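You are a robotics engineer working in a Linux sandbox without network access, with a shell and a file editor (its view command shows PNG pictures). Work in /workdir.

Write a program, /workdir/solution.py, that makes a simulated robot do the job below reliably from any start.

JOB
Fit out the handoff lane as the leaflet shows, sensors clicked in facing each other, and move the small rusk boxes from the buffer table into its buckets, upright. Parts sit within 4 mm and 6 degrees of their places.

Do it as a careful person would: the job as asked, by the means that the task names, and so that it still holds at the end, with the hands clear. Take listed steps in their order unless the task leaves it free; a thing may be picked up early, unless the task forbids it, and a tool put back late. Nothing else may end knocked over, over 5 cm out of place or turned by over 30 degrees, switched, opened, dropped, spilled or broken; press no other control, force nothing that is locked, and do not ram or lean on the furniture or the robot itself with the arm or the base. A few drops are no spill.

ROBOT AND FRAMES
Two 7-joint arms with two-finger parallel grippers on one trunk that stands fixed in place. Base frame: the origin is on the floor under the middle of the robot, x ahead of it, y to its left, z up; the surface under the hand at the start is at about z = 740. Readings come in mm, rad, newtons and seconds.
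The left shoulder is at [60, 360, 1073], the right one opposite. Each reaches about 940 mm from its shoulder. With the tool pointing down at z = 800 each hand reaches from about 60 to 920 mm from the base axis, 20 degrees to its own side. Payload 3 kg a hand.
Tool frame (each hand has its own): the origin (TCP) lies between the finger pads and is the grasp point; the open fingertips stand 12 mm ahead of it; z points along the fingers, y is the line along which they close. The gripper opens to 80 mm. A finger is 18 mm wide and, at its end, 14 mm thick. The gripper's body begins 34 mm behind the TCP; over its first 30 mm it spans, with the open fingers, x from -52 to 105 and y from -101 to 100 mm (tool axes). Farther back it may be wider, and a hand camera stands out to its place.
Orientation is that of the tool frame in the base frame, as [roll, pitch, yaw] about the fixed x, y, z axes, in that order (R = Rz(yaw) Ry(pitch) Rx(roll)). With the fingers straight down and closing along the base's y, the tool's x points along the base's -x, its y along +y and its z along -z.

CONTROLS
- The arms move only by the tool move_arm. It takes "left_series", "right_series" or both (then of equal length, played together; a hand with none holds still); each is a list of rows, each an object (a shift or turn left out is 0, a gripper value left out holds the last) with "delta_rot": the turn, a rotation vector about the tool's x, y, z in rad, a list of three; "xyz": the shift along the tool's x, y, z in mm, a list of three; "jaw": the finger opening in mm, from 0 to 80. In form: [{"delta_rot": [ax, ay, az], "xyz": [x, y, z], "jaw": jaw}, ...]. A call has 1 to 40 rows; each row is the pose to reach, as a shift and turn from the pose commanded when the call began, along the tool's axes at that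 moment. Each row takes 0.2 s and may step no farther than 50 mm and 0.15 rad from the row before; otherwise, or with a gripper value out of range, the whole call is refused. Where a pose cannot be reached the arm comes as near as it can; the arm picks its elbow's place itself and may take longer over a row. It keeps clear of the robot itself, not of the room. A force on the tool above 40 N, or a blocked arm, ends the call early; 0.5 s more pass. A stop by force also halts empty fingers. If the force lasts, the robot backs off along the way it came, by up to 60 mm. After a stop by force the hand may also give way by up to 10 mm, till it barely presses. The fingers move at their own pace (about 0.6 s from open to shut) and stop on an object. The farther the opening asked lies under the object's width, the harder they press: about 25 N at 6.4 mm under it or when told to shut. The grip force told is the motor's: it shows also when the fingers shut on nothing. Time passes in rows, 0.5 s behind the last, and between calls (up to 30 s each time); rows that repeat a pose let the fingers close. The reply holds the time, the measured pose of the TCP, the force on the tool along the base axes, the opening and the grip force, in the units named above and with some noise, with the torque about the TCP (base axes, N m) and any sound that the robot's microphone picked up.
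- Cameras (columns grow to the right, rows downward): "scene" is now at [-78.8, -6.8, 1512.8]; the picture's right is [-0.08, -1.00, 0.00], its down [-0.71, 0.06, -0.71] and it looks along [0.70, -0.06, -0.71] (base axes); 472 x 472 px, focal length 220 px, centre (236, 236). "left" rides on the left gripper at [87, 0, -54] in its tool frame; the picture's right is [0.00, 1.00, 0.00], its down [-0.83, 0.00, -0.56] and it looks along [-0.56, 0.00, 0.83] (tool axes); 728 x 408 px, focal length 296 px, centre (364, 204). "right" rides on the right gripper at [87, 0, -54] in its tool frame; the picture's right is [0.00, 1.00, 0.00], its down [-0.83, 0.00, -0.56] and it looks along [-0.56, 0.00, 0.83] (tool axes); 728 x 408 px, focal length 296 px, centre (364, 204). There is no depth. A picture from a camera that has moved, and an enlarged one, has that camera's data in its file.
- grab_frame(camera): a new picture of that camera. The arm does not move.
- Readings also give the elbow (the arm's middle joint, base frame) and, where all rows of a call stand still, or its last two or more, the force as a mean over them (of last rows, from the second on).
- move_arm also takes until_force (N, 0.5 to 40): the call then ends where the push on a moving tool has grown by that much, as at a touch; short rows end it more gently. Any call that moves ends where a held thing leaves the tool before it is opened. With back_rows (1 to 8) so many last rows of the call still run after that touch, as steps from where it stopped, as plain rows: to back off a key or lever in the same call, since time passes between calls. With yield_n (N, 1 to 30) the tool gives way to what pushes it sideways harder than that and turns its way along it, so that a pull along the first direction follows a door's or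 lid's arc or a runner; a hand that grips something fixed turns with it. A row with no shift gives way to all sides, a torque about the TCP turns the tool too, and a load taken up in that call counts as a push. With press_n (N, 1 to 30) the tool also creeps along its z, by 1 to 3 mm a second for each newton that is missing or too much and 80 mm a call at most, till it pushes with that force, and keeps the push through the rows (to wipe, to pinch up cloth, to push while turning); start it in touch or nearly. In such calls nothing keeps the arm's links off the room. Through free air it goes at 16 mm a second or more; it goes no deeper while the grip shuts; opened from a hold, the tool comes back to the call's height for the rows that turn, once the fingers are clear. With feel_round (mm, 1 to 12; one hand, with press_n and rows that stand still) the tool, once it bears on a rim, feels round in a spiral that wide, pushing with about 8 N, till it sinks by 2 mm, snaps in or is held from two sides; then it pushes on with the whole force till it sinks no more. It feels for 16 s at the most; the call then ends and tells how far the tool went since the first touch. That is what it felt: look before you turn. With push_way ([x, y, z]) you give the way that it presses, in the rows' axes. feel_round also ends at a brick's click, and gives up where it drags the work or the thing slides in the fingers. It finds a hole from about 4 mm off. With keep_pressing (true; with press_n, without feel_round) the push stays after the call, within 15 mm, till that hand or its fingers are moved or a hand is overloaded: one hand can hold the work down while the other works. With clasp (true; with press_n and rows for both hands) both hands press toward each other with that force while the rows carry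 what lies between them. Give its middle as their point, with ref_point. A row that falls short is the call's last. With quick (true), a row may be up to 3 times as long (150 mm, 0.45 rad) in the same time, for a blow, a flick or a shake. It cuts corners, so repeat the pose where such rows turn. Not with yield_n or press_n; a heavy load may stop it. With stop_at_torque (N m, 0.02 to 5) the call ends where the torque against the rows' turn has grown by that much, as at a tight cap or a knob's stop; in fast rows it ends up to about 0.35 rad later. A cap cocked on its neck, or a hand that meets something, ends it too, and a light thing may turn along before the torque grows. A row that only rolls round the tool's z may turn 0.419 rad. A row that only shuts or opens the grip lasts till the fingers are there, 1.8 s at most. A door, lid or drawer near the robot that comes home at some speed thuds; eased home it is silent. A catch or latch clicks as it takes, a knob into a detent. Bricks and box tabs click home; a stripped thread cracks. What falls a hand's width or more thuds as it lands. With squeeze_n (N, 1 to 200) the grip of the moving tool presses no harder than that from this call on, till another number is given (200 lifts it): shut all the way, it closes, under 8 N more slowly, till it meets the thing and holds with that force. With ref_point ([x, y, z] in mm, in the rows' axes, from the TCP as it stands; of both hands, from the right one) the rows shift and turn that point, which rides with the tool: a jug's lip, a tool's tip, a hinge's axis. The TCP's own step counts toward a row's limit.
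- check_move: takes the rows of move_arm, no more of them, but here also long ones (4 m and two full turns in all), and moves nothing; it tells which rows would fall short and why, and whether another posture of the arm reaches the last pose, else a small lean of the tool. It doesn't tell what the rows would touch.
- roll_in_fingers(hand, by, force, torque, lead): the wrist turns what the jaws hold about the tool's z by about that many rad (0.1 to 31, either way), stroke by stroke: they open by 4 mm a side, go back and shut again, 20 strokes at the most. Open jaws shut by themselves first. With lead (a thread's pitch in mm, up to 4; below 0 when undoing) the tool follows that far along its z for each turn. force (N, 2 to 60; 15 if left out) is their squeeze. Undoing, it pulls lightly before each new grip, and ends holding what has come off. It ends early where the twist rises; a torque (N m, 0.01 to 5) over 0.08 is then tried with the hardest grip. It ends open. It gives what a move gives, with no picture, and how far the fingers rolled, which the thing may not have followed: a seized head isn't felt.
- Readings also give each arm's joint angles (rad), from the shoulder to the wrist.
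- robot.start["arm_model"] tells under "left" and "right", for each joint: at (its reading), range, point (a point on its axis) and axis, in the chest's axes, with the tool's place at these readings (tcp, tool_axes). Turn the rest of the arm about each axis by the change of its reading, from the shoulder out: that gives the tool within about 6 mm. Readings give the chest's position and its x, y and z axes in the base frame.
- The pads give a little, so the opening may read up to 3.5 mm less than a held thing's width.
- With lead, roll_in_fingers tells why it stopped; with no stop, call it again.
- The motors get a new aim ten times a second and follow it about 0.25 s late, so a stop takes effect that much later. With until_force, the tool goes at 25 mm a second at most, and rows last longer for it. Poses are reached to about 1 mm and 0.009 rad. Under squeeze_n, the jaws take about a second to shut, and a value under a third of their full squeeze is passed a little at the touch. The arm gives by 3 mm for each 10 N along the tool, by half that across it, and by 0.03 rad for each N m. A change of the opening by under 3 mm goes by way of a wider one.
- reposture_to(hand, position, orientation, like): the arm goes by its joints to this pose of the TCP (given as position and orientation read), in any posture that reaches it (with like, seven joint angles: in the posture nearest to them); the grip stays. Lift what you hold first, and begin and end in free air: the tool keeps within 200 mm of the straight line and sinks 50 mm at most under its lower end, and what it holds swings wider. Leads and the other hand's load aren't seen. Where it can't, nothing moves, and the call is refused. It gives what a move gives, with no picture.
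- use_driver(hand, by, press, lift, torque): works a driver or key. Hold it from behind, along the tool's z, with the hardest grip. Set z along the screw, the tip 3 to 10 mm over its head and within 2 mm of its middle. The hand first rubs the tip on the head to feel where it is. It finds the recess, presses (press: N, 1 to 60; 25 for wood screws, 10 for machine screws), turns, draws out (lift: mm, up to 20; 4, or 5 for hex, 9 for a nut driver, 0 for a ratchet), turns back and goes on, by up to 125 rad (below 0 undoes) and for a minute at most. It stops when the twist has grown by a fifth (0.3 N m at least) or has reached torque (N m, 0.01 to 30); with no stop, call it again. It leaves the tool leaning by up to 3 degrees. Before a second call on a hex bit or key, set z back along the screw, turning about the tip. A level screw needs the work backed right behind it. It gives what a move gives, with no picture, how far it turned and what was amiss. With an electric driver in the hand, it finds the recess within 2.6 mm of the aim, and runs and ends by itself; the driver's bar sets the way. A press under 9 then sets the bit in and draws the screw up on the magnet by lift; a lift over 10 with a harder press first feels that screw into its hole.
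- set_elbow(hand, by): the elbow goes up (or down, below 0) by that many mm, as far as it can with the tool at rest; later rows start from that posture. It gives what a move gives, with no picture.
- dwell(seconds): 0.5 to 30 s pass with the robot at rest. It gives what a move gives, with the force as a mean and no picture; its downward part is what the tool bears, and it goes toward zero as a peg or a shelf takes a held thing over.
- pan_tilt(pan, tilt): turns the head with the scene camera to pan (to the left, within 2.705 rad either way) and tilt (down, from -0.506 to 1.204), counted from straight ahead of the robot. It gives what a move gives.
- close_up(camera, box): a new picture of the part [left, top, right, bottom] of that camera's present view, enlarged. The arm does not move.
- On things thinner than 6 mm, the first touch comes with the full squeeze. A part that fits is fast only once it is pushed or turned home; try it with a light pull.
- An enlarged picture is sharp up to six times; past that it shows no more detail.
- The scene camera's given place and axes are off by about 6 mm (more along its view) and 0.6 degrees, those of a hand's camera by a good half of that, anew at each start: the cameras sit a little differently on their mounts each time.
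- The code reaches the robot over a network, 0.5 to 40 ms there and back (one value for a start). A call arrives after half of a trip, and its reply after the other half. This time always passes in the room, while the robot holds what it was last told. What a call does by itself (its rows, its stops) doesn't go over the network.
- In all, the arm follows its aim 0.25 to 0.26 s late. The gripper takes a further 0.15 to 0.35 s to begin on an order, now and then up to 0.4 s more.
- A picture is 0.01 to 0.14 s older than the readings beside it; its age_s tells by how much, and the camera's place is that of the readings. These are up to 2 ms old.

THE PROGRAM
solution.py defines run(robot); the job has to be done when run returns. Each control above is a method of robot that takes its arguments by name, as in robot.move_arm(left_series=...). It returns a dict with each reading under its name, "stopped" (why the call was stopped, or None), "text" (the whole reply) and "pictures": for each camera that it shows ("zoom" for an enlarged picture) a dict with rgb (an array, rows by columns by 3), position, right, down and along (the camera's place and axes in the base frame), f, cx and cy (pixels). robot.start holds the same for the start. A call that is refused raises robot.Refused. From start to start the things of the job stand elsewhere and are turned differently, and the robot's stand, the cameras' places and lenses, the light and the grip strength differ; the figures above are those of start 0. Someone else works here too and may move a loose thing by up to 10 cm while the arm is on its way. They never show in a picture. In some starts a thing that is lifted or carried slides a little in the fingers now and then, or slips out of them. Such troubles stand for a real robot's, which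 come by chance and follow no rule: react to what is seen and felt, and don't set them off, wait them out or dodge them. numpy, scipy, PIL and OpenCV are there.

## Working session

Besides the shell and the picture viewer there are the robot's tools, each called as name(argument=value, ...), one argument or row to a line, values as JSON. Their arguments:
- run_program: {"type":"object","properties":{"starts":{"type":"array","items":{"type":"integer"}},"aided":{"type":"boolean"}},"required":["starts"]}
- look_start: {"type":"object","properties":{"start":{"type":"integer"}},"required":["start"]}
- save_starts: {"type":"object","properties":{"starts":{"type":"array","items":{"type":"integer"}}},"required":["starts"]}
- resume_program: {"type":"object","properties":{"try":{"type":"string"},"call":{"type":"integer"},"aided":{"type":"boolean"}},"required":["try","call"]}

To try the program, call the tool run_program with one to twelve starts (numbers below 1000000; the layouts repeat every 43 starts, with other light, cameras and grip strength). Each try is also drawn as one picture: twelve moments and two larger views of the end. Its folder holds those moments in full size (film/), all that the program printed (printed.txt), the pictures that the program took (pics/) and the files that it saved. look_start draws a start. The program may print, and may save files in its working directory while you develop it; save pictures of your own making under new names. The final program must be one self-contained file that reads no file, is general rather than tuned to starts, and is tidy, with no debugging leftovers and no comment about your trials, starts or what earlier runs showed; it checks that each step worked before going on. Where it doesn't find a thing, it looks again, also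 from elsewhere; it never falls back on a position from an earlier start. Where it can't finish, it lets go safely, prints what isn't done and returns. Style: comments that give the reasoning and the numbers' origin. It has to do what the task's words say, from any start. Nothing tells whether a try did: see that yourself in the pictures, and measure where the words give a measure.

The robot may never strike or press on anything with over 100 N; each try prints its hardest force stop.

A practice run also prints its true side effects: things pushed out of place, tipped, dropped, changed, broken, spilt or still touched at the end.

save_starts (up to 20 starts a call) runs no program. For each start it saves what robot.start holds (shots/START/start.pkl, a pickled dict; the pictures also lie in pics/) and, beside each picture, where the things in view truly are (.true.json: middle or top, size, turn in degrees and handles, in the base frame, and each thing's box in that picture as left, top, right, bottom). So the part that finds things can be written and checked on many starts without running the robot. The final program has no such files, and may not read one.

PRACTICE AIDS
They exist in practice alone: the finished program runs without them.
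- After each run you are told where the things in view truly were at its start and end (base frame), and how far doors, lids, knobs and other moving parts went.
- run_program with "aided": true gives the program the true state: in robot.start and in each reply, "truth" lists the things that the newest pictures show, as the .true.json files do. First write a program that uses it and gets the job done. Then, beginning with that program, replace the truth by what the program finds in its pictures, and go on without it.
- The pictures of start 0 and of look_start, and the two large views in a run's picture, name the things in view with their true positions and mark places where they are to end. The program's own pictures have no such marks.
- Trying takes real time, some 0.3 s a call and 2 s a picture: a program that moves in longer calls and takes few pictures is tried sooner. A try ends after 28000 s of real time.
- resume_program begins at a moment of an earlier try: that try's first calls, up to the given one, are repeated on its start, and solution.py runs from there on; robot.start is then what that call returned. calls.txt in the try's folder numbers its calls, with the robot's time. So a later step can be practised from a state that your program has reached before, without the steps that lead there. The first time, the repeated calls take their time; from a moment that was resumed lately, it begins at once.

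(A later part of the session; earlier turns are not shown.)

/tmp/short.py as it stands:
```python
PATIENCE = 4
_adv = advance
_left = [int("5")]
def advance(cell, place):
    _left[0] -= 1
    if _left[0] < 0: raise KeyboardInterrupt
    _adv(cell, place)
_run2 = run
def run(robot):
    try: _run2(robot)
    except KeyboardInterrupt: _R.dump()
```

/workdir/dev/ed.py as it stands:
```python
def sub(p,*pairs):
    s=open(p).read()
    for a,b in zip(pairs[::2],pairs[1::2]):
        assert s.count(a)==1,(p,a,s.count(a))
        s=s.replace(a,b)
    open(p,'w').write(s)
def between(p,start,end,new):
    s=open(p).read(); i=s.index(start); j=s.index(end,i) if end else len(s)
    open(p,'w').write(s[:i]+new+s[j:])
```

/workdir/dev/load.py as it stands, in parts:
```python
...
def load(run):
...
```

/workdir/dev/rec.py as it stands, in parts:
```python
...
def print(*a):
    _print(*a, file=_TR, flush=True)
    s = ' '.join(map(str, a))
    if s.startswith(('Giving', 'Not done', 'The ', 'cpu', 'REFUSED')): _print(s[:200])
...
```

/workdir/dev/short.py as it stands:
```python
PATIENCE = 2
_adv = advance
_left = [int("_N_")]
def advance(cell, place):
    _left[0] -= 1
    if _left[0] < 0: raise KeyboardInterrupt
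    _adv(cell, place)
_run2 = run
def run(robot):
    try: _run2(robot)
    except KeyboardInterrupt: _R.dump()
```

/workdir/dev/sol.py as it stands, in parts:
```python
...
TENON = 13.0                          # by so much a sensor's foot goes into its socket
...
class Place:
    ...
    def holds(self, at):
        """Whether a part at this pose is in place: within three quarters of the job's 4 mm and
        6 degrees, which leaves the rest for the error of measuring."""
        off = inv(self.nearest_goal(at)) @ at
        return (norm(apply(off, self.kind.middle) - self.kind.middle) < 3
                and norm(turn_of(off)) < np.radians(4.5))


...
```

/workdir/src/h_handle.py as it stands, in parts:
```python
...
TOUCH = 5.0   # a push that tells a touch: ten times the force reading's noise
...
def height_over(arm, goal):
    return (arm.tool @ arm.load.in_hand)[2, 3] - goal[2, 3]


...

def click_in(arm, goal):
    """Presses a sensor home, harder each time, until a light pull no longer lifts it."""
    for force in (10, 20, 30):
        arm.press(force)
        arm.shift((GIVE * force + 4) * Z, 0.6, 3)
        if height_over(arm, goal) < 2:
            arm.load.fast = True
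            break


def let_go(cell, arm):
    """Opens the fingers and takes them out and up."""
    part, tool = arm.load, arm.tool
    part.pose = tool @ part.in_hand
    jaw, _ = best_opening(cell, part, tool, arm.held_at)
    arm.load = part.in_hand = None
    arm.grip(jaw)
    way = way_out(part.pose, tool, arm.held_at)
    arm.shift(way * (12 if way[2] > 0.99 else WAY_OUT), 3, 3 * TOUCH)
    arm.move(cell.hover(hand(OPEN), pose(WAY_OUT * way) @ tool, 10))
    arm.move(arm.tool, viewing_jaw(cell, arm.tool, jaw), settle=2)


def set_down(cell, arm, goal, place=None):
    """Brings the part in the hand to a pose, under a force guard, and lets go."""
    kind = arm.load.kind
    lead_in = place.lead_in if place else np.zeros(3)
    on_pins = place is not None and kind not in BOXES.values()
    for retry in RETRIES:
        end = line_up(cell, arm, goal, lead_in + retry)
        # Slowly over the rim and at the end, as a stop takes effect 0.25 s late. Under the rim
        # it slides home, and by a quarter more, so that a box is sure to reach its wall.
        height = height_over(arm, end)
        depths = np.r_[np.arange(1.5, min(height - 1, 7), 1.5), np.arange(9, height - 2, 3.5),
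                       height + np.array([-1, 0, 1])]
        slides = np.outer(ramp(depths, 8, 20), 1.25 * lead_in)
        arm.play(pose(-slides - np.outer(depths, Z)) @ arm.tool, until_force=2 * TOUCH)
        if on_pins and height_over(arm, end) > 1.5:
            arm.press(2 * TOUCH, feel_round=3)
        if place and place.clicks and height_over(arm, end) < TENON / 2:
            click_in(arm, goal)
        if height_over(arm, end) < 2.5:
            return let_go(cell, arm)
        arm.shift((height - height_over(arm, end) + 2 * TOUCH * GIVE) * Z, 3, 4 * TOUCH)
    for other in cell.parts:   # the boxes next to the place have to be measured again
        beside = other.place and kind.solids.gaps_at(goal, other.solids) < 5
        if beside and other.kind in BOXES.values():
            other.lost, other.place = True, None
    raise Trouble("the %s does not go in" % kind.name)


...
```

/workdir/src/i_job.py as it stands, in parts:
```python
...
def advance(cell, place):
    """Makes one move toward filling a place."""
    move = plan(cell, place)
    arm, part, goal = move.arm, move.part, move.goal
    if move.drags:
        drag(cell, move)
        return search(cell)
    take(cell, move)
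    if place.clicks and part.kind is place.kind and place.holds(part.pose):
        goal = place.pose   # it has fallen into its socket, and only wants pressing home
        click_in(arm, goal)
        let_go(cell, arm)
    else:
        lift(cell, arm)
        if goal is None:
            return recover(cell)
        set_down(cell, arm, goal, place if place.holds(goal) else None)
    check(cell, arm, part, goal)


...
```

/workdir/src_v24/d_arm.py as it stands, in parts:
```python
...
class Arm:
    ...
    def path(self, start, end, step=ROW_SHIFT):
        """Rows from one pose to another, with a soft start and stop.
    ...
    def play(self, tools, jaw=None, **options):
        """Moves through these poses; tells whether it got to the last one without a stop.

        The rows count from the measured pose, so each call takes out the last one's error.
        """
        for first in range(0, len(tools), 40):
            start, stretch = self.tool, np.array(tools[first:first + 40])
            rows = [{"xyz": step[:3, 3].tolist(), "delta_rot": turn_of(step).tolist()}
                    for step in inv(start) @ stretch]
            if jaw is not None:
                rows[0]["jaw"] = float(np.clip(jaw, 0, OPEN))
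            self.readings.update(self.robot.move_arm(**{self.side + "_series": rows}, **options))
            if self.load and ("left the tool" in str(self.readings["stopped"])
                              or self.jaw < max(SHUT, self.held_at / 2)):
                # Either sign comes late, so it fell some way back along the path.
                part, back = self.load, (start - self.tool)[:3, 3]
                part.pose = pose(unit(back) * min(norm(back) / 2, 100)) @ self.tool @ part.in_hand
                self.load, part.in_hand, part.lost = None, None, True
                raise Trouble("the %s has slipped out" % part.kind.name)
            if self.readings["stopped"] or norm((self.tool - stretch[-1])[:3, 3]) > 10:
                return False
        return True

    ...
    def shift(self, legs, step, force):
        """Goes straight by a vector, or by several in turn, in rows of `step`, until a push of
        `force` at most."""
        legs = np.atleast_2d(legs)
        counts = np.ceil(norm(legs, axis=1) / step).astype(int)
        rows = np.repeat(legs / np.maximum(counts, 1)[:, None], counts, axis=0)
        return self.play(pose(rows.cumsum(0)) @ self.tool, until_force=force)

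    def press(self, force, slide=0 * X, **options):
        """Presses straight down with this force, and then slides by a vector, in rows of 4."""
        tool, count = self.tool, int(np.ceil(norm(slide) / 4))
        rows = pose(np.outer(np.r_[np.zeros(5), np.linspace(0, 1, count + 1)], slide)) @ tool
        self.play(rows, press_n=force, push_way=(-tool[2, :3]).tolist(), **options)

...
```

```bash
cd /workdir && cp -r src src_v25 && sed -n '280,292p' runs/024_start182/calls.txt | cut -c1-200; head -3 runs/024_start182/calls.txt | cut -c1-200; cat > solution.py <<'E'
import numpy as np
from scipy.spatial.transform import Rotation
def run(robot):
    st = dict(robot.start)
    def show(tag, r):
        st.update(r)
        print(tag, r['right_position'], r['right_contact_force'], r['right_grip_width'], [l[:90] for l in r['text'].split('\n') if l.startswith(('heard', 'stopped'))])
    def up():
        return Rotation.from_euler('xyz', st['right_orientation']).as_matrix()[2]
    print('start', st['right_position'], st['right_contact_force'])
    show('dwell', robot.dwell(seconds=0.5))
    show('dwell', robot.dwell(seconds=1.0))
    for k in range(7):
        show('up1', robot.move_arm(right_series=[{'xyz': (up() * 1.0).tolist()}] * 3))
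    show('down', robot.move_arm(right_series=[{'xyz': (-up() * k).tolist()} for k in range(1, 9)], until_force=5))
    for f in (10, 20, 30):
        show('press%d' % f, robot.move_arm(right_series=[{'xyz': [0, 0, 0]}] * 6, press_n=f, push_way=(-up()).tolist()))
        show('dwell', robot.dwell(seconds=0.5))
    show('pull', robot.move_arm(right_series=[{'xyz': (up() * 0.6 * k).tolist()} for k in range(1, 30)], until_force=4))
E
```

```text
280 492.7 s move_arm
281 492.7 s close_up
282 494.2 s move_arm
283 495.4 s move_arm
284 497.1 s move_arm
285 505.6 s move_arm
286 507.3 s move_arm
287 509.3 s move_arm
288 510.4 s move_arm
289 511.8 s move_arm
290 512.7 s move_arm
291 514.9 s move_arm
292 514.9 s grab_frame
1 3.0 s move_arm
2 5.8 s move_arm
3 5.8 s grab_frame
```

resume_program(
  try="024_start182",
  call=286,
)

```text
start 182: the program ran to its end; ended at 530 s after 17 calls; force stops 0; side effects: wh eye is still touched; picture: runs/047_start182/film.png
truly, at the start (base frame, mm): lane bucket middle [548.0, -309.0, 756.0], turned -161.0 degrees; lane bucket middle [689.0, -322.0, 756.0], turned 96.0 degrees; lane bucket middle [786.0, -296.0, 756.0], turned -87.0 degrees; lane bucket middle [874.0, -309.0, 756.0], turned -94.0 degrees; guide rail middle [639.0, -429.0, 750.0], turned -87.0 degrees; guide rail middle [712.0, -496.0, 750.0], turned -91.0 degrees; small rusk box middle [848.0, 237.0, 817.0], turned -96.0 degrees; small rusk box middle [600.0, 339.0, 817.0], turned -45.0 degrees; small rusk box middle [679.0, 351.0, 817.0], turned 122.0 degrees; small rusk box middle [664.0, 198.0, 817.0], turned -132.0 degrees; small rusk box middle [844.0, 312.0, 817.0], turned -94.0 degrees; small rusk box middle [754.0, 180.0, 817.0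], turned -69.0 degrees; small rusk box middle [673.0, 274.0, 817.0], turned -93.0 degrees; small rusk box middle [770.0, 276.0, 817.0], turned -95.0 degrees; small rusk box middle [578.0, 253.0, 817.0], turned 18.0 degrees; small rusk box middle [760.0, 337.0, 817.0], turned -91.0 degrees
truly, at the end (base frame, mm): lane bucket middle [598.0, -50.0, 796.0], turned -90.0 degrees; lane bucket middle [676.0, -50.0, 796.0], turned -90.0 degrees; lane bucket middle [755.0, -50.0, 796.0], turned -90.0 degrees; lane bucket middle [832.0, -49.0, 796.0], turned -90.0 degrees; guide rail middle [715.0, 37.0, 824.0], turned -90.0 degrees; guide rail middle [715.0, -136.0, 824.0], turned -90.0 degrees; small rusk box middle [848.0, 237.0, 817.0], turned -96.0 degrees; small rusk box middle [600.0, 339.0, 817.0], turned -45.0 degrees; small rusk box middle [679.0, 351.0, 817.0], turned 122.0 degrees; small rusk box middle [664.0, 198.0, 817.0], turned -132.0 degrees; small rusk box middle [844.0, 312.0, 817.0], turned -94.0 degrees; small rusk box middle [754.0, 180.0, 817.0], turned -69.0 degrees; small rusk box middle [673.0, 274.0, 817.0], turned -93.0 degrees; small rusk box middle [770.0, 276.0, 817.0], turned -95.0 degrees; small rusk box middle [578.0, 253.0, 817.0], turned 18.0 degrees; small rusk box middle [760.0, 337.0, 817.0], turned -91.0 degrees
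start [582.6, 69.4, 859.3] [-2.1, -1.9, 9.3]
dwell [582.6, 69.4, 859.3] [-0.4, -1.2, 8.6] 21.2 []
dwell [582.7, 69.4, 859.3] [-1.1, -1.1, 8.8] 21.2 []
up1 [582.7, 69.4, 859.3] [-0.9, -0.8, 7.5] 21.2 []
up1 [582.7, 69.4, 859.3] [-0.7, -0.8, 3.8] 21.2 []
up1 [582.8, 69.4, 859.4] [0.1, 0.1, 2.5] 21.2 []
up1 [582.8, 69.3, 859.5] [-0.3, 0.1, 0.2] 21.2 []
up1 [582.9, 69.3, 859.8] [-0.1, -0.1, -1.8] 21.2 []
up1 [582.9, 69.1, 860.4] [-0.6, 0.5, -2.6] 21.2 []
up1 [582.4, 69.4, 862.9] [-1.3, -0.4, 0.4] 21.2 []
down [582.5, 69.2, 859.7] [-0.6, 0.2, 1.2] 21.2 ['stopped in row 7 (right hand): the force on the tool changed by as much as was asked; the ']
press10 [582.4, 69.4, 859.4] [-1.1, -2.2, 10.6] 21.2 []
dwell [582.4, 69.5, 859.4] [-1.6, -2.2, 11.1] 21.2 []
press20 [582.9, 69.6, 858.8] [-2.5, -2.6, 18.0] 21.3 []
dwell [582.9, 69.7, 858.8] [-1.7, -1.7, 18.3] 21.3 []
press30 [585.0, 70.7, 857.7] [2.1, -0.1, 28.7] 21.9 ['heard: snap']
dwell [585.0, 70.7, 857.7] [2.3, 0.8, 29.0] 21.9 []
pull [585.8, 71.1, 857.9] [3.3, 4.5, -0.2] 21.9 ['stopped in row 9 (right hand): the force on the tool changed by as much as was asked; the ']
```

```bash
cd /workdir && python dev/snaps.py '0*' | tail -6 | cut -c1-600; for r in 174 175; do grep -B2 -A1 'pop' runs/024_start$r/trace.txt | cut -c1-220; done; grep -n 'fast' src/*.py; sed -n '/^class Part/,/^class Cell/p' src/e_cell.py
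```

```text
024_start174 [(323, 'heard: snap'), (370, 'heard: snap'), (386, 'heard: snap'), (399, 'heard: snap'), (412, 'heard: snap')]
024_start175 [(413, 'heard: snap'), (462, 'heard: snap'), (476, 'heard: snap'), (490, 'heard: snap'), (504, 'heard: snap'), (520, 'heard: snap'), (567, 'heard: snap')]
024_start182 [(304, 'heard: snap')]
Counter({2: 79, 5: 1, 7: 1, 1: 1}) Counter({'heard: snap': 171, 'heard: thud': 140, 'heard: pop': 9, 'heard: crack': 4})
     [376] {'press_n': 30} err [ 0.10 -0.00 -0.20] F [-6.40  2.10 28.60] jaw 35.0  z 809.6
     [377] {'until_force': 3} err [  0.00   0.10 -18.90] F [-2.20  2.30  4.10] jaw 35.0 ['stopped in row 5 (right hand): touch'] z 809.7
     [378] {'until_force': 20.0} err [-0.50 -1.00 -1.16] F [-0.00 -0.40 -0.20] jaw 35.0 ['heard: pop'] z 826.2
     [381] fit hand reflector ev 0.77 [-0.24  0.09 -0.39] [  0.40  14.86   0.70]
--
     [391] {'press_n': 30} err [ 0.10 -0.00 -0.10] F [-6.00  2.00 29.60] jaw 35.1  z 810.0
     [392] {'until_force': 3} err [ -0.10   0.00 -19.00] F [ 1.60  2.50  0.30] jaw 35.1 ['stopped in row 4 (right hand): touch'] z 810.0
     [393] {'until_force': 20.0} err [ 0.10 -0.30 -1.01] F [ 1.30  1.10 -0.40] jaw 35.1 ['heard: pop'] z 826.7
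     [396] fit hand reflector ev 0.79 [-0.03  0.02  0.26] [-0.80  0.72  0.71]
--
     [405] {'press_n': 30} err [-0.00 -0.10 -0.10] F [-6.30  1.60 28.70] jaw 35.1  z 809.7
     [406] {'until_force': 3} err [  0.00   0.10 -19.00] F [ 0.20 -0.90  0.20] jaw 35.1 ['stopped in row 18 (right hand): touch'] z 809.7
     [407] {'until_force': 20.0} err [-0.50  0.10 -0.56] F [-0.10  0.20 -0.50] jaw 35.1 ['heard: pop'] z 827.2
     [410] fit hand reflector ev 0.77 [-0.43 -0.06 -0.70] [ 3.37 16.28 -3.48]
     [468] {'press_n': 30} err [-0.00 -0.10  0.00] F [-4.40  6.00 30.30] jaw 15.0  z 809.9
     [469] {'until_force': 3} err [  0.00   0.10 -19.10] F [ 2.40 -0.60  0.80] jaw 15.0 ['stopped in row 16 (left hand): touch'] z 809.8
     [470] {'until_force': 20.0} err [-1.90 -1.00 -1.30] F [-0.80 -0.40 -1.10] jaw 15.0 ['heard: pop'] z 826.7
     [473] fit hand reflector ev 0.79 [-0.13 -0.07 -0.21] [ -4.29 -38.76  -0.75]
--
     [482] {'press_n': 30} err [-0.00 -0.10 -0.10] F [-12.50   4.70  31.30] jaw 15.0  z 809.9
     [483] {'until_force': 3} err [  0.00   0.10 -19.00] F [-2.30 -2.80  0.30] jaw 15.0 ['stopped in row 2 (left hand): touch'] z 809.9
     [484] {'until_force': 20.0} err [ 0.30  0.60  0.30] F [ 0.70  0.60 -0.30] jaw 15.0 ['heard: pop'] z 827.9
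     [487] fit hand reflector ev 0.80 [-0.02  0.05 -0.16] [ -3.55 -32.16  -0.37]
--
     [496] {'press_n': 30} err [-0.00 -0.10 -0.10] F [-10.40   9.80  30.90] jaw 15.0  z 809.9
     [497] {'until_force': 3} err [  0.10   0.10 -19.00] F [-0.70  0.50 -0.60] jaw 15.0 ['stopped in row 6 (left hand): touch'] z 809.9
     [498] {'until_force': 20.0} err [-1.70 -0.90 -1.40] F [ 0.60  0.50 -0.60] jaw 15.0 ['heard: pop'] z 826.4
     [501] fit hand reflector ev 0.80 [ 0.03  0.02 -0.23] [ -3.17 -25.92  -0.28]
--
     [510] {'press_n': 30} err [-0.00 -0.10 -0.10] F [-11.90   9.50  28.20] jaw 15.0  z 809.8
     [511] {'until_force': 3} err [  0.00   0.10 -19.00] F [-5.90  3.50  3.00] jaw 15.0 ['stopped in row 3 (left hand): touch'] z 809.8
     [512] {'until_force': 20.0} err [ 0.80 -1.30  0.90] F [ 0.40  0.40 -0.80] jaw 15.0 ['heard: pop'] z 829.3
     [515] fit hand reflector ev 0.82 [-0.15  0.01 -0.41] [  1.09 -28.07  -0.77]
--
     [525] {'press_n': 30} err [ 0.00  0.00 -0.10] F [-12.20  13.60  28.40] jaw 15.0  z 810.2
     [526] {'until_force': 3} err [  0.00   0.00 -19.00] F [-5.10  5.70  4.30] jaw 15.0 ['stopped in row 1 (left hand): touch'] z 810.2
     [527] {'until_force': 20.0} err [ 1.60 -1.80  0.50] F [ 1.00 -0.60 -0.40] jaw 15.0 ['heard: pop'] z 828.9
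Setback: the reflector does not go in
src/e_cell.py:30:        self.fast = False     # whether it was pressed home and then withstood a pull
src/h_handle.py:76:    part.fast = False
src/h_handle.py:151:            arm.load.fast = True
src/i_job.py:14:                and (part.fast or not place.clicks)
class Part:
    def __init__(self, kind):
        self.kind = kind
        # Where it was last known to be; at first, the middle of where such parts are laid out.
        self.pose = pose((0, 320 if kind in BOXES.values() else -320, BENCH))
        self.lost = True
        self.in_hand = None   # its pose in the tool frame while it is held
        self.place = None     # the place that it fills
        self.tried = []       # the tool poses with which it was reached for
        self.fast = False     # whether it was pressed home and then withstood a pull

    @property
    def solids(self):
        return self.kind.solids.moved(self.pose)

    @property
    def middle(self):
        return apply(self.pose, self.kind.middle)

    @property
    def loose(self):
        return not self.lost and not self.place and self.in_hand is None


class Cell:
```

```bash
cd /workdir && grep -l 'crack' runs/*/trace.txt; python - <<'E'
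import sys; sys.path.insert(0,'dev')
from ed import *
sub('src/e_cell.py', '# whether it was pressed home and then withstood a pull', '# whether it has clicked into its socket')
sub('src/d_arm.py', '''    @property
    def twist(self):''', '''    @property
    def heard(self):
        """The sounds that came with the last reply."""
        return " ".join(line for line in self.readings["text"].splitlines() if "heard" in line)

    @property
    def twist(self):''',
'''            if self.load and ("left the tool" in''', '''            if self.load:   # a sensor's catch snaps as it takes, and pops as it lets go
                self.load.fast = "snap" in self.heard or self.load.fast and "pop" not in self.heard
            if self.load and ("left the tool" in''')
between('src/h_handle.py', 'def click_in(arm, goal):', 'def let_go(cell, arm):', '''def click_in(arm):
    """Presses a sensor, harder each time, until it snaps. Tells whether it then withstands a
    light pull; without the snap that proves little, as a cocked tenon sticks too."""
    for force in (10, 20, 30):
        if not arm.load.fast:
            arm.press(force)
    arm.press(1)   # eases off, so that the pull starts from nothing
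    return not arm.shift(8 * Z, 0.6, 3)


''')
sub('src/h_handle.py', '''        if on_pins and height_over(arm, end) > 1.5:
            arm.press(2 * TOUCH, feel_round=3)
        if place and place.clicks and height_over(arm, end) < TENON / 2:
            click_in(arm, goal)
        if height_over(arm, end) < 2.5:
''', '''        if on_pins and not arm.load.fast and height_over(arm, end) > 1.5:
            arm.press(2 * TOUCH, feel_round=3)
        if place and place.clicks and height_over(arm, end) < TENON / 2:
            click_in(arm)
        if arm.load.fast or height_over(arm, end) < 2.5:
''')
sub('src/i_job.py', '''    if place.clicks and part.kind is place.kind and place.holds(part.pose):
        goal = place.pose   # it has fallen into its socket, and only wants pressing home
        click_in(arm, goal)
        let_go(cell, arm)
''', '''    # A sensor that sits in its socket, with no snap heard, only wants pressing home. If even a
    # fresh grip and the hardest push bring none, and it stays in, it has snapped unheard.
    if place.clicks and part.kind is place.kind and place.holds(part.pose) and click_in(arm):
        part.fast, goal = True, place.pose
        let_go(cell, arm)
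''')
E
sed -n '/^def click_in/,/^def let_go/p' src/h_handle.py; awk 'length>100 {print FILENAME": "FNR}' src/*.py; cat dev/build.py; cat dev/rec.py
```

```text
runs/018_start44/trace.txt
runs/018_start45/trace.txt
def click_in(arm):
    """Presses a sensor, harder each time, until it snaps. Tells whether it then withstands a
    light pull; without the snap that proves little, as a cocked tenon sticks too."""
    for force in (10, 20, 30):
        if not arm.load.fast:
            arm.press(force)
    arm.press(1)   # eases off, so that the pull starts from nothing
    return not arm.shift(8 * Z, 0.6, 3)


def let_go(cell, arm):
"""build.py [--resume run call] [tail files...] : src/*.py (+ dev tails) -> solution.py"""
import sys,glob,pickle,base64,zlib
txt=''.join(open(f).read() for f in sorted(glob.glob('/workdir/src/*.py')))
open('/workdir/dev/sol.py','w').write(txt)
args=sys.argv[1:]; snap=None
if args[:1]==['--resume']:
    run,call=args[1],int(args[2]); args=args[3:]
    snaps=pickle.load(open(f'/workdir/runs/{run}/snaps.pkl','rb'))
    k=max(c for c in snaps if c<=call); print('snapshot of call',k)
    snap=dict(snaps[k]); snap['start']=pickle.load(open(f'/workdir/runs/{run}/log.pkl','rb'))[0][2]; snap['call']=call
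if args: txt+='\n\n_SNAP=%r\n'%(base64.b64encode(zlib.compress(pickle.dumps(snap))).decode() if snap else None)
for t in args: txt+='\n\n'+open(t).read()
open('/workdir/solution.py','w').write(txt)
import pickle as _pk, time as _tm, traceback as _tb, base64 as _b64, zlib as _zl
np.set_printoptions(suppress=True, precision=2, floatmode="fixed", sign=" ", linewidth=200)
_TR = open('trace.txt', 'w'); _print = print
def print(*a):
    _print(*a, file=_TR, flush=True)
    s = ' '.join(map(str, a))
    if s.startswith(('Giving', 'Not done', 'The ', 'cpu', 'REFUSED')): _print(s[:200])
_SNAP = _pk.loads(_zl.decompress(_b64.b64decode(_SNAP))) if _SNAP else None
_KINDS = {k.name: k for k in [BUCKET, RAIL, EYE, REFLECTOR, *BOXES.values()]}
class Recorder:
    def __init__(s, robot):
        s.r = robot; s.start = dict(robot.start); s.Refused = robot.Refused; s.snaps = {}; s.first = 0; s.t0 = _tm.time()
        if _SNAP:
            s.start = {**_SNAP['start'], **s.start, 'pictures': {k: dict(p, rgb=np.zeros((408, 728, 3))) for k, p in _SNAP['start']['pictures'].items()}}
            s.first = _SNAP['call']
        s.log = [('start', {}, s.strip(s.start))] + [('skipped', {}, {'pictures': {}})] * s.first
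    def strip(s, o):
        o = dict(o); o['pictures'] = {k: {a: b for a, b in p.items() if a != 'rgb'} for k, p in o.get('pictures', {}).items()}
        return o
    def __getattr__(s, name):
        def call(**kw):
            try: o = getattr(s.r, name)(**kw)
            except s.r.Refused as e:
                print('REFUSED', name, e); raise
            s.log.append((name, kw, s.strip(o))); s.log[-1][2]['wall'] = _tm.time() - s.t0; return o
        return call
    def note(s, **kw): s.log[-1][2].setdefault('note', {}).update(kw)
    def snap(s, cell):
        s.snaps[len(s.log) - 1] = dict(lanes=[a.lane for a in cell.arms], mounts=[a.mount for a in cell.arms], gains=[a.gains for a in cell.arms], stand=(cell.stand.poses, cell.stand.halves),
            parts=[(p.kind.name, p.pose, p.lost, p.place and p.place.name) for p in cell.parts], parked=[a in cell.parked for a in cell.arms])
    def restore(s, c):
        m = _SNAP
        pat = [[BOXES[{'y': 'yellow', 'r': 'red', 'b': 'blue'}[q]] for q in r] for r in 'yby rrb ybr bry'.split()]
        places = places_for(pat, (EYE, REFLECTOR))
        for a, l, mo, pk in zip(c.arms, m['lanes'], m['mounts'], m['parked']):
            a.lane, a.mount = l, mo
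            if pk: c.parked.add(a)
        for a, g in zip(c.arms, m.get('gains', ())): a.gains = g
        c.stand = Solids(*m['stand'])
        for n, p, lost, pl in m['parts']:
            q = Part(_KINDS[n]); q.pose, q.lost = p, lost; q.place = {x.name: x for x in places}.get(pl); q.fast = bool(pl); c.parts.append(q)
        c.places = places
    def dump(s):
        _pk.dump(s.log, open('log.pkl', 'wb')); _pk.dump(s.snaps, open('snaps.pkl', 'wb'))
        if s.snaps:
            m = dict(s.snaps[min(s.snaps)]); m['parts'] = [p[:3] for p in m['parts']]; _pk.dump(m, open('map.pkl', 'wb'))
        print('cpu %.0f wall %.0f' % (_tm.process_time(), _tm.time() - s.t0))
```

```bash
cd /workdir && sed 's/_N_/2/' dev/short.py > /tmp/short.py && cat /tmp/short.py && python dev/build.py --resume 024_start182 271 dev/rec.py dev/x4.py /tmp/short.py
```

```text
PATIENCE = 2
_adv = advance
_left = [int("2")]
def advance(cell, place):
    _left[0] -= 1
    if _left[0] < 0: raise KeyboardInterrupt
    _adv(cell, place)
_run2 = run
def run(robot):
    try: _run2(robot)
    except KeyboardInterrupt: _R.dump()
snapshot of call 271
```

resume_program(
  try="024_start182",
  call=271,
)

```text
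start 182: the program ran to its end; ended at 544 s after 40 calls; force stops 0; side effects: none; picture: runs/048_start182/film.png
truly, at the start (base frame, mm): lane bucket middle [548.0, -309.0, 756.0], turned -161.0 degrees; lane bucket middle [689.0, -322.0, 756.0], turned 96.0 degrees; lane bucket middle [786.0, -296.0, 756.0], turned -87.0 degrees; lane bucket middle [874.0, -309.0, 756.0], turned -94.0 degrees; guide rail middle [639.0, -429.0, 750.0], turned -87.0 degrees; guide rail middle [712.0, -496.0, 750.0], turned -91.0 degrees; small rusk box middle [848.0, 237.0, 817.0], turned -96.0 degrees; small rusk box middle [600.0, 339.0, 817.0], turned -45.0 degrees; small rusk box middle [679.0, 351.0, 817.0], turned 122.0 degrees; small rusk box middle [664.0, 198.0, 817.0], turned -132.0 degrees; small rusk box middle [844.0, 312.0, 817.0], turned -94.0 degrees; small rusk box middle [754.0, 180.0, 817.0], turned -69.0 degrees; small rusk box middle [673.0, 274.0, 817.0], turned -93.0 degrees; small rusk box middle [770.0, 276.0, 817.0], turned -95.0 degrees; small rusk box middle [578.0, 253.0, 817.0], turned 18.0 degrees; small rusk box middle [760.0, 337.0, 817.0], turned -91.0 degrees
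truly, at the end (base frame, mm): lane bucket middle [598.0, -50.0, 796.0], turned -90.0 degrees; lane bucket middle [676.0, -50.0, 796.0], turned -90.0 degrees; lane bucket middle [755.0, -50.0, 796.0], turned -90.0 degrees; lane bucket middle [832.0, -49.0, 796.0], turned -90.0 degrees; guide rail middle [715.0, 37.0, 824.0], turned -90.0 degrees; guide rail middle [715.0, -136.0, 824.0], turned -90.0 degrees; small rusk box middle [848.0, 237.0, 817.0], turned -96.0 degrees; small rusk box middle [600.0, 339.0, 817.0], turned -45.0 degrees; small rusk box middle [679.0, 351.0, 817.0], turned 122.0 degrees; small rusk box middle [664.0, 198.0, 817.0], turned -132.0 degrees; small rusk box middle [844.0, 312.0, 817.0], turned -94.0 degrees; small rusk box middle [754.0, 180.0, 817.0], turned -69.0 degrees; small rusk box middle [673.0, 274.0, 817.0], turned -93.0 degrees; small rusk box middle [770.0, 276.0, 817.0], turned -95.0 degrees; small rusk box middle [578.0, 253.0, 817.0], turned 18.0 degrees; small rusk box middle [760.0, 337.0, 817.0], turned -91.0 degrees
cpu 4 wall 75
```

```bash
cd /workdir && cut -c1-250 runs/048_start182/trace.txt
```

```text
[271] prepared; lane [715.02 -49.87] lost []
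[271] == eye right eye from [ -61.00 -363.00  757.00] to  [-117.00  122.00  807.00] cost 9.4 w 22 lean 33 [  1.00 -12.00  51.00]
     [273] fit      eye ev 0.51 [-1.10 -0.23 -0.02] [  0.05   0.24 -59.58]
     [275] {'until_force': 5.0} err [-0.40  0.45  0.32] F [ 0.20  0.10  0.40] jaw 37.6  
     [276] {'squeeze_n': 200} err [ 0.20 -0.20  0.60] F [ 0.20 -0.40  1.30] jaw 21.4  
     [277] {'until_force': 15.0} err [ 0.30 -0.30 -0.40] F [ 0.20 -0.10 -0.40] jaw 21.4  z 776.8
     [281] fit hand eye ev 0.90 [-0.48 -0.24 -1.69] [ 3.14  2.50  0.13]
     [281] fit hand eye ev 0.85 [-0.33 -0.21 -1.78] [-0.33  1.63 -1.79]
     [283] trim 1 [-0.00  0.10  0.48] [ 2.48 -3.99 -3.86]
     [284] {'until_force': 10.0} err [-0.10  0.40 14.68] F [ 0.10  0.90  0.20] jaw 21.4 ['stopped in row 6 (right hand): touch'] z 820.7
     [285] {'press_n': 10.0, 'feel_round': 3} err [ -0.50  -0.60 -11.90] F [ 1.30  0.30  1.70] jaw 21.4 ['the right tool went since the first touch: [-0.4, -0.7, -12.0]', 'heard: snap', 'stopped in row 6 (right hand): it sank and bears again, or is h
     [286] {'press_n': 1} err [ 0.00  0.00  0.00] F [ 2.00  0.10  1.10] jaw 21.4  z 808.7
     [287] {'until_force': 3} err [ 0.00  0.00 -8.00] F [-1.30 -0.10  0.30] jaw 21.4 ['stopped in row 4 (right hand): touch'] z 808.7
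     [289] {'until_force': 15.0} err [-0.10 -0.42 -0.30] F [-0.30  0.50 -0.20] jaw 45.3  
     [292] fit      eye ev 0.83 [-0.13 -0.12  0.29] [ 2.88 -4.10  3.85]
[292] == reflector right reflector from [ 106.00 -535.00  741.00] to  [-117.00 -122.00  807.00] cost 2.6 w 15 lean 7 [  0.00   0.00  53.00]
     [294] fit      reflector ev 0.72 [-0.41 -0.53  0.11] [  0.12  -0.07 -19.94]
     [296] {'until_force': 5.0} err [ 0.16  0.52  0.18] F [-0.60  0.20 -0.30] jaw 38.5  
     [297] {'squeeze_n': 200} err [ 0.00  0.00  0.00] F [-0.40 -0.30  0.50] jaw 14.9  
     [298] {'until_force': 15.0} err [-0.10 -0.10 -0.20] F [-0.20 -0.20 -0.70] jaw 14.9  z 760.6
     [301] fit hand reflector ev 0.81 [ 0.61 -0.10  0.02] [  1.05 -36.15  -1.45]
     [301] fit hand reflector ev 0.81 [ 1.38 -0.15 -1.12] [  0.92 -37.63  -0.74]
     [303] trim 1 [ 0.07 -0.28 -0.22] [-2.76 -1.99  0.22]
     [304] {'until_force': 10.0} err [-0.20  0.20  1.58] F [-2.50  0.00  4.40] jaw 14.9 ['heard: snap'] z 807.6
     [305] {'press_n': 1} err [-0.00 -0.10  0.00] F [-1.70  0.00  2.80] jaw 14.9  z 807.6
     [306] {'until_force': 3} err [ 0.00  0.10 -8.00] F [-0.40 -0.40 -0.80] jaw 14.9 ['stopped in row 6 (right hand): touch'] z 807.6
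     [308] {'until_force': 15.0} err [ 0.00  0.40  0.70] F [-0.10  0.30 -0.50] jaw 38.7  
     [311] fit      reflector ev 0.68 [-0.26  0.14  1.00] [-1.50  2.54  0.29]
cpu 4 wall 75
```

```bash
cd /workdir && cat dev/letfall.py; echo 'Arm.heard = property(lambda s: "")' > /tmp/deaf.py; sed 's/_N_/4/' dev/short.py > /tmp/short.py && python dev/build.py --resume 024_start182 271 dev/rec.py dev/x4.py /tmp/deaf.py /tmp/short.py
```

```text
# dev only: each sensor is released once, lined up over its socket, at a given depth
_fell = {}
_line_up = line_up
def line_up(cell, arm, goal, offset):
    end = _line_up(cell, arm, goal, offset)
    k = arm.load.kind
    if k in (EYE, REFLECTOR) and abs(goal[2, 3] - 807) < 1 and k not in _fell:
        _fell[k] = 1; part = arm.load; h = height_over(arm, end)
        arm.shift(-Z * (h - (13.5 if k is EYE else 7)), 2, 8)
        part.pose = arm.tool @ part.in_hand; w = arm.jaw; arm.load = part.in_hand = None; part.lost = True
        arm.grip(w + 12); arm.grip(w + 12); print('CHAOS let fall', k.name, part.pose[:3, 3]); arm.shift(40 * Z, 5, 15)
        raise Trouble('slipped (test)')
    return end
snapshot of call 271
```

resume_program(
  try="024_start182",
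  call=271,
)

```text
start 182: the program ran to its end; ended at 604 s after 77 calls; force stops 0; side effects: none; picture: runs/049_start182/film.png
truly, at the start (base frame, mm): lane bucket middle [548.0, -309.0, 756.0], turned -161.0 degrees; lane bucket middle [689.0, -322.0, 756.0], turned 96.0 degrees; lane bucket middle [786.0, -296.0, 756.0], turned -87.0 degrees; lane bucket middle [874.0, -309.0, 756.0], turned -94.0 degrees; guide rail middle [639.0, -429.0, 750.0], turned -87.0 degrees; guide rail middle [712.0, -496.0, 750.0], turned -91.0 degrees; small rusk box middle [848.0, 237.0, 817.0], turned -96.0 degrees; small rusk box middle [600.0, 339.0, 817.0], turned -45.0 degrees; small rusk box middle [679.0, 351.0, 817.0], turned 122.0 degrees; small rusk box middle [664.0, 198.0, 817.0], turned -132.0 degrees; small rusk box middle [844.0, 312.0, 817.0], turned -94.0 degrees; small rusk box middle [754.0, 180.0, 817.0], turned -69.0 degrees; small rusk box middle [673.0, 274.0, 817.0], turned -93.0 degrees; small rusk box middle [770.0, 276.0, 817.0], turned -95.0 degrees; small rusk box middle [578.0, 253.0, 817.0], turned 18.0 degrees; small rusk box middle [760.0, 337.0, 817.0], turned -91.0 degrees
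truly, at the end (base frame, mm): lane bucket middle [598.0, -50.0, 796.0], turned -90.0 degrees; lane bucket middle [676.0, -50.0, 796.0], turned -90.0 degrees; lane bucket middle [755.0, -50.0, 796.0], turned -90.0 degrees; lane bucket middle [832.0, -49.0, 796.0], turned -90.0 degrees; guide rail middle [715.0, 37.0, 824.0], turned -90.0 degrees; guide rail middle [715.0, -136.0, 824.0], turned -90.0 degrees; small rusk box middle [754.0, 180.0, 817.0], turned -69.0 degrees; small rusk box middle [591.0, 179.0, 817.0], turned -92.0 degrees; small rusk box middle [854.0, 147.0, 817.0], turned 79.0 degrees; photo eye middle [598.0, 71.0, 836.0], turned -89.0 degrees; reflector middle [598.0, -171.0, 839.0], turned -90.0 degrees
cpu 4 wall 91
```

```bash
cd /workdir && grep -v -E 'fit|trim' runs/049_start182/trace.txt | cut -c1-220; python dev/build.py --resume 024_start182 271 dev/rec.py dev/x4.py dev/letfall.py /tmp/short.py
```

```text
[271] prepared; lane [715.02 -49.87] lost []
[271] == eye right eye from [ -61.00 -363.00  757.00] to  [-117.00  122.00  807.00] cost 9.4 w 22 lean 33 [  1.00 -12.00  51.00]
     [275] {'until_force': 5.0} err [ 0.64 -0.05  1.48] F [-0.40  0.00  0.80] jaw 37.9  
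     [276] {'squeeze_n': 200} err [ 0.00  0.00 -0.20] F [ 0.30 -0.20 -0.60] jaw 21.5  
     [277] {'until_force': 15.0} err [ 0.00  0.00 -0.90] F [-0.60  0.20  0.00] jaw 21.5  z 776.5
     [285] {'until_force': 10.0} err [-0.20 -0.50 13.89] F [-0.10  0.00  0.70] jaw 21.5 ['stopped in row 6 (right hand): touch'] z 819.9
     [286] {'press_n': 10.0, 'feel_round': 3} err [ -1.10   0.30 -12.20] F [ 0.70 -0.40 -0.10] jaw 21.5 ['the right tool went since the first touch: [-1.2, 0.3, -12.1]', 'heard: snap', 'stopped in row 6 (right hand): it 
     [287] {'press_n': 10} err [ 0.00  0.10  0.00] F [-1.00 -2.90  8.10] jaw 21.5  z 807.7
     [288] {'press_n': 20} err [ 0.00  0.00 -0.10] F [-3.40 -5.10 20.70] jaw 21.5  z 807.7
     [289] {'press_n': 30} err [ 0.00  0.00 -0.20] F [-6.60 -7.50 29.70] jaw 21.5  z 807.6
     [290] {'press_n': 1} err [ 0.10 -0.10  0.10] F [ 0.40 -0.40  0.10] jaw 21.5  z 807.6
     [291] {'until_force': 3} err [ 0.00  0.00 -7.90] F [-0.70 -0.20 -1.30] jaw 21.5 ['stopped in row 5 (right hand): touch'] z 807.7
     [293] {'until_force': 15.0} err [ 0.40  0.03 -0.40] F [-0.60  0.20 -0.50] jaw 43.5  
[296] == eye right eye from [-117.00  122.00  807.00] to  [-117.00  122.00  807.00] cost 1.0 w 30 lean 0 [  0.00   0.00  43.00]
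     [300] {'until_force': 5.0} err [ 0.12 -0.42  0.43] F [-0.10 -0.30  1.10] jaw 53.8  
     [301] {'squeeze_n': 200} err [-0.10  0.10  0.00] F [-0.30 -0.20  0.10] jaw 29.5  
     [302] {'press_n': 10} err [ 0.00  0.00  0.00] F [-3.70 -3.70  9.70] jaw 29.5  z 807.4
     [303] {'press_n': 20} err [ 0.00  0.00  0.00] F [-7.00 -6.00 19.30] jaw 29.5  z 807.4
     [304] {'press_n': 30} err [ 0.00  0.10  0.00] F [-11.10 -10.60  30.00] jaw 29.5  z 807.4
     [305] {'press_n': 1} err [ 0.00  0.00  0.00] F [-0.40  0.10  1.20] jaw 29.5  z 807.4
     [306] {'until_force': 3} err [ 0.00  0.00 -8.00] F [-0.40 -0.70  0.30] jaw 29.5 ['stopped in row 6 (right hand): touch'] z 807.4
     [308] {'until_force': 15.0} err [-0.40  0.60 -0.30] F [-0.40  0.20  0.20] jaw 53.4  
[311] == reflector right reflector from [ 106.00 -535.00  741.00] to  [-117.00 -122.00  807.00] cost 2.6 w 15 lean 7 [  0.00   0.00  53.00]
     [315] {'until_force': 5.0} err [ 0.35 -0.54 -0.06] F [ 0.30  0.20 -0.50] jaw 39.3  
     [316] {'squeeze_n': 200} err [-0.10 -0.10  0.00] F [-0.40  0.10  0.90] jaw 15.0  
     [317] {'until_force': 15.0} err [-0.40 -0.20  0.40] F [ 0.50  0.90 -0.10] jaw 15.0  z 761.2
     [322] {'until_force': 10.0} err [ 0.50 -0.20  1.88] F [-2.90 -0.30  2.00] jaw 15.0 ['heard: snap'] z 807.9
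     [323] {'press_n': 10} err [-0.10  0.00  0.00] F [-4.30 -1.60 10.50] jaw 15.0  z 807.9
     [324] {'press_n': 20} err [-0.40  0.10 -0.10] F [-5.50 -2.30 17.20] jaw 15.0  z 807.8
     [325] {'press_n': 30} err [ 0.10 -0.00 -0.10] F [-7.70 -3.60 28.20] jaw 15.0  z 807.7
     [326] {'press_n': 1} err [ 0.00  0.00  0.00] F [-1.60 -0.70  1.10] jaw 15.0  z 807.7
     [327] {'until_force': 3} err [ 0.00  0.00 -8.00] F [ 1.50  0.10 -1.90] jaw 15.0 ['stopped in row 4 (right hand): touch'] z 807.7
     [329] {'until_force': 15.0} err [ 0.30 -0.02  0.20] F [-0.10  0.00 -0.70] jaw 39.1  
[332] == reflector left reflector from [-117.00 -122.00  808.00] to  [-117.00 -122.00  807.00] cost 1.8 w 36 lean 8 [  0.00   0.00  44.00]
     [337] {'until_force': 5.0} err [-0.07 -0.64  0.74] F [ 0.10 -0.20  0.10] jaw 60.1  
     [338] {'squeeze_n': 200} err [ 0.10 -0.00  0.10] F [ 0.10  0.20  0.20] jaw 35.3  
     [339] {'press_n': 10} err [ 0.00  0.00 -0.10] F [-3.20  2.80  9.80] jaw 35.3  z 807.7
     [340] {'press_n': 20} err [ 0.00  0.00  0.00] F [-6.30  6.20 19.20] jaw 35.3  z 807.7
     [341] {'press_n': 30} err [ 0.00  0.00  0.00] F [-10.80  12.80  29.90] jaw 35.3  z 807.7
     [342] {'press_n': 1} err [ 0.00  0.00  0.00] F [-0.50  1.40  1.30] jaw 35.3  z 807.7
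     [343] {'until_force': 3} err [ 0.00  0.00 -8.00] F [-2.10  2.10  0.70] jaw 35.3 ['stopped in row 1 (left hand): touch'] z 807.7
     [345] {'until_force': 15.0} err [ 0.08  0.30 -0.10] F [ 0.70 -0.10  0.20] jaw 59.5  
cpu 4 wall 91
snapshot of call 271
```

resume_program(
  try="024_start182",
  call=271,
)

```text
start 182: the program ran to its end; ended at 785 s after 148 calls; force stops 0; side effects: none; picture: runs/050_start182/film.png
truly, at the start (base frame, mm): lane bucket middle [548.0, -309.0, 756.0], turned -161.0 degrees; lane bucket middle [689.0, -322.0, 756.0], turned 96.0 degrees; lane bucket middle [786.0, -296.0, 756.0], turned -87.0 degrees; lane bucket middle [874.0, -309.0, 756.0], turned -94.0 degrees; guide rail middle [639.0, -429.0, 750.0], turned -87.0 degrees; guide rail middle [712.0, -496.0, 750.0], turned -91.0 degrees; small rusk box middle [848.0, 237.0, 817.0], turned -96.0 degrees; small rusk box middle [600.0, 339.0, 817.0], turned -45.0 degrees; small rusk box middle [679.0, 351.0, 817.0], turned 122.0 degrees; small rusk box middle [664.0, 198.0, 817.0], turned -132.0 degrees; small rusk box middle [844.0, 312.0, 817.0], turned -94.0 degrees; small rusk box middle [754.0, 180.0, 817.0], turned -69.0 degrees; small rusk box middle [673.0, 274.0, 817.0], turned -93.0 degrees; small rusk box middle [770.0, 276.0, 817.0], turned -95.0 degrees; small rusk box middle [578.0, 253.0, 817.0], turned 18.0 degrees; small rusk box middle [760.0, 337.0, 817.0], turned -91.0 degrees
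truly, at the end (base frame, mm): lane bucket middle [598.0, -50.0, 796.0], turned -90.0 degrees; lane bucket middle [676.0, -50.0, 796.0], turned -90.0 degrees; lane bucket middle [755.0, -50.0, 796.0], turned -90.0 degrees; lane bucket middle [832.0, -49.0, 796.0], turned -90.0 degrees; guide rail middle [715.0, 37.0, 824.0], turned -90.0 degrees; guide rail middle [715.0, -136.0, 824.0], turned -90.0 degrees; small rusk box middle [848.0, 237.0, 817.0], turned -96.0 degrees; small rusk box middle [600.0, 339.0, 817.0], turned -45.0 degrees; small rusk box middle [679.0, 351.0, 817.0], turned 122.0 degrees; small rusk box middle [664.0, 198.0, 817.0], turned -132.0 degrees; small rusk box middle [844.0, 312.0, 817.0], turned -94.0 degrees; small rusk box middle [754.0, 180.0, 817.0], turned -69.0 degrees; small rusk box middle [673.0, 274.0, 817.0], turned -93.0 degrees; small rusk box middle [770.0, 276.0, 817.0], turned -95.0 degrees; small rusk box middle [578.0, 253.0, 817.0], turned 18.0 degrees; small rusk box middle [760.0, 337.0, 817.0], turned -91.0 degrees
cpu 53 wall 319
```

```bash
cd /workdir && grep -v -E 'fit|trim' runs/050_start182/trace.txt | cut -c1-220
```

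```text
[271] prepared; lane [715.02 -49.87] lost []
[271] == eye right eye from [ -61.00 -363.00  757.00] to  [-117.00  122.00  807.00] cost 9.4 w 22 lean 33 [  1.00 -12.00  51.00]
     [275] {'until_force': 5.0} err [ 0.52  0.19  0.77] F [-0.10 -1.40  1.10] jaw 37.9  
     [276] {'squeeze_n': 200} err [ 0.00  0.00 -0.20] F [ 1.20  0.10  0.80] jaw 21.7  
     [277] {'until_force': 15.0} err [-0.00 -0.40 -0.60] F [-0.10 -0.60 -0.20] jaw 21.7  z 776.7
     [283] {'until_force': 8} err [-0.30  0.20 -0.55] F [ 0.30  0.10 -0.20] jaw 21.7  z 820.0
CHAOS let fall eye [-117.00  122.40  819.95]
     [286] {'until_force': 15} err [-0.40 -0.40  0.50] F [ 0.00  0.10  0.00] jaw 33.4  
Setback: slipped (test)
[286] ?? search -117 122 ['eye']
     [297] ELBOW raise_elbow right [ 0.06  0.66  0.76  1.61 -0.61  0.90 -2.61] -> [ 0.30  0.56  0.45  1.63 -0.36  0.83 -2.74] moved [ 0.00  0.20  0.10] 
    [301] ?? eye LOST
[301] ?? search -140 0 ['eye']
    [311] ?? eye LOST
[311] ?? search 50 180 ['eye']
    [322] ?? eye LOST
[322] ?? search 50 0 ['eye']
    [332] ?? eye LOST
[332] ?? search -330 180 ['eye']
     [346] examined eye  [-337.00   96.00  752.00] [-0.33  0.94  0.10]
    [346] ?? eye at [-337.00   96.00  752.00] up [-0.33  0.94  0.10]
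[346] == eye right eye from [-326.00   63.00  749.00] to  [-290.00   70.00  740.00] cost 10.0 w 30 lean 39 [-10.00   0.00  47.00]
     [348] ELBOW raise_elbow right [ 0.35 -0.52 -0.79  2.47 -0.40  1.09 -0.17] -> [ 0.03 -0.41 -0.50  2.48 -0.22  1.04 -0.33] moved [ 0.20  0.20 -0.10] 
     [352] {'until_force': 5.0} err [ 0.36 -0.10 -0.11] F [ 0.30 -0.30  0.70] jaw 48.0  
     [353] {'squeeze_n': 200} err [-0.00 -0.20 -0.30] F [ 0.50 -0.60 -0.40] jaw 29.5  
     [354] {'until_force': 15.0} err [ 0.00  0.80  0.10] F [ 0.30  0.40 -1.20] jaw 29.5  z 769.4
     [361] {'until_force': 10.0} err [ 0.30  0.30  1.54] F [-0.00 -0.80  3.20] jaw 29.5  z 740.6
     [363] {'until_force': 15.0} err [ 0.17  0.03 -0.30] F [ 0.20  0.40  0.00] jaw 51.7  
[366] == eye right eye from [-290.00   70.00  740.00] to  [-117.00  122.00  807.00] cost 1.2 w 30 lean 15 [  0.00   0.00  43.00]
     [367] ELBOW raise_elbow right [ 0.38  0.83  0.54  1.52 -0.29  1.68 -2.92] -> [ 0.47  0.80  0.42  1.53 -0.22  1.66 -2.97] moved [ 0.10 -0.10  0.00] 
     [371] {'until_force': 5.0} err [-0.08 -0.15  0.47] F [ 0.00  0.50  0.40] jaw 53.9  
     [372] {'squeeze_n': 200} err [ 0.30 -0.10 -0.50] F [-0.30  0.40  0.10] jaw 29.4  
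     [373] {'until_force': 15.0} err [-0.30 -0.50  0.10] F [ 0.50 -0.20  0.00] jaw 29.4  z 760.5
     [378] {'until_force': 10.0} err [-0.50 -0.20  2.17] F [-2.20 -1.50  2.80] jaw 29.4 ['heard: snap'] z 808.2
     [379] {'press_n': 1} err [ 0.00  0.00  0.00] F [-1.00 -1.80 -0.10] jaw 29.4  z 808.2
     [380] {'until_force': 3} err [-0.00 -0.10 -8.00] F [ 1.10 -0.10 -1.20] jaw 29.4 ['stopped in row 2 (right hand): touch'] z 808.2
     [382] {'until_force': 15.0} err [ 0.31  0.20 -0.40] F [ 0.10  1.10  0.40] jaw 53.6  
[385] == reflector right reflector from [ 106.00 -535.00  741.00] to  [-117.00 -122.00  807.00] cost 2.6 w 15 lean 7 [  0.00   0.00  53.00]
     [389] {'until_force': 5.0} err [-0.15  0.57  0.86] F [ 0.30 -0.60  0.50] jaw 38.7  
     [390] {'squeeze_n': 200} err [ 0.00  0.10  0.10] F [ 0.20  0.50  0.80] jaw 14.6  
     [391] {'until_force': 15.0} err [ 0.30  0.30 -0.60] F [-0.40 -0.40 -0.30] jaw 14.6  z 760.2
     [397] {'until_force': 8} err [ 1.00 -0.00  0.17] F [ 0.80  0.80  0.20] jaw 14.6  z 814.2
CHAOS let fall reflector [-116.15 -121.63  814.17]
     [400] {'until_force': 15} err [-0.20 -0.10  0.30] F [ 0.30 -1.00 -0.30] jaw 27.0  
Setback: slipped (test)
[400] ?? search -116 -122 ['reflector']
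     [401] ELBOW raise_elbow right [ 0.85  0.30 -0.50  2.21  0.19  0.59  0.22] -> [ 0.85  0.30 -0.50  2.21  0.19  0.59  0.22] moved [ 0.10 -0.10 -0.10] 
     [407] ELBOW raise_elbow right [ 0.89  0.15 -0.51  2.15  0.20  0.92  0.87] -> [ 0.89  0.15 -0.51  2.15  0.20  0.92  0.87] moved [ 0.20 -0.10  0.00] 
     [410] ELBOW raise_elbow right [ 0.91  0.21 -0.58  2.08  0.40  0.92  1.29] -> [ 0.91  0.21 -0.58  2.08  0.40  0.92  1.29] moved [ 0.00  0.10  0.00] 
     [417] ELBOW raise_elbow right [ 0.93  0.20 -0.59  2.10  0.25  0.93  0.99] -> [ 0.93  0.20 -0.59  2.10  0.25  0.93  0.99] moved [ 0.00  0.00  0.10] 
     [419] examined reflector  [-117.00 -122.00  847.00] [ 0.00 -0.00  1.00]
    [419] ?? reflector at [-117.00 -122.00  847.00] up [ 0.00 -0.00  1.00]
cpu 53 wall 319
```

```bash
cd /workdir && grep -n 'heard' src/*.py && awk 'length>100 {print FILENAME": "FNR}' src/*.py; python dev/build.py dev/rec.py dev/x4.py && python -c "import ast;ast.parse(open('solution.py').read())" && ls runs | tail -3; python -c "print([(s,s%43) for s in (700,701,702,703,704,705,709,712,715,718)])"; ls runs | sed 's/.*start//' | sort -n | uniq | tr '\n' ' '
```

```text
src/d_arm.py:65:    def heard(self):
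src/d_arm.py:67:        return " ".join(line for line in self.readings["text"].splitlines() if "heard" in line)
src/d_arm.py:161:                self.load.fast = "snap" in self.heard or self.load.fast and "pop" not in self.heard
src/i_job.py:51:    # A sensor that sits in its socket, with no snap heard, only wants pressing home. If even a
src/i_job.py:52:    # fresh grip and the hardest push bring none, and it stays in, it has snapped unheard.
048_start182
049_start182
050_start182
[(700, 12), (701, 13), (702, 14), (703, 15), (704, 16), (705, 17), (709, 21), (712, 24), (715, 27), (718, 30)]
0 1 2 3 4 5 6 7 8 9 10 11 12 13 14 15 16 17 18 19 20 21 22 23 24 25 26 27 28 29 30 31 32 43 44 45 46 47 48 49 50 51 52 53 54 86 87 88 89 90 91 92 93 94 95 96 97 129 130 131 132 133 134 135 136 137 138 139 140 172 173 174 175 176 177 178 180 181 182 218 219 263 266 303 304 308 312 349 352 389 397 435 473 474 480 516 517 518 522 523 525 526 527 559 560 561 562 563 564 565 567 568 569 570 602 603 604 605 606 607 608 609 610 611 612 613 645 647 648 650 652 653 655 656 
```

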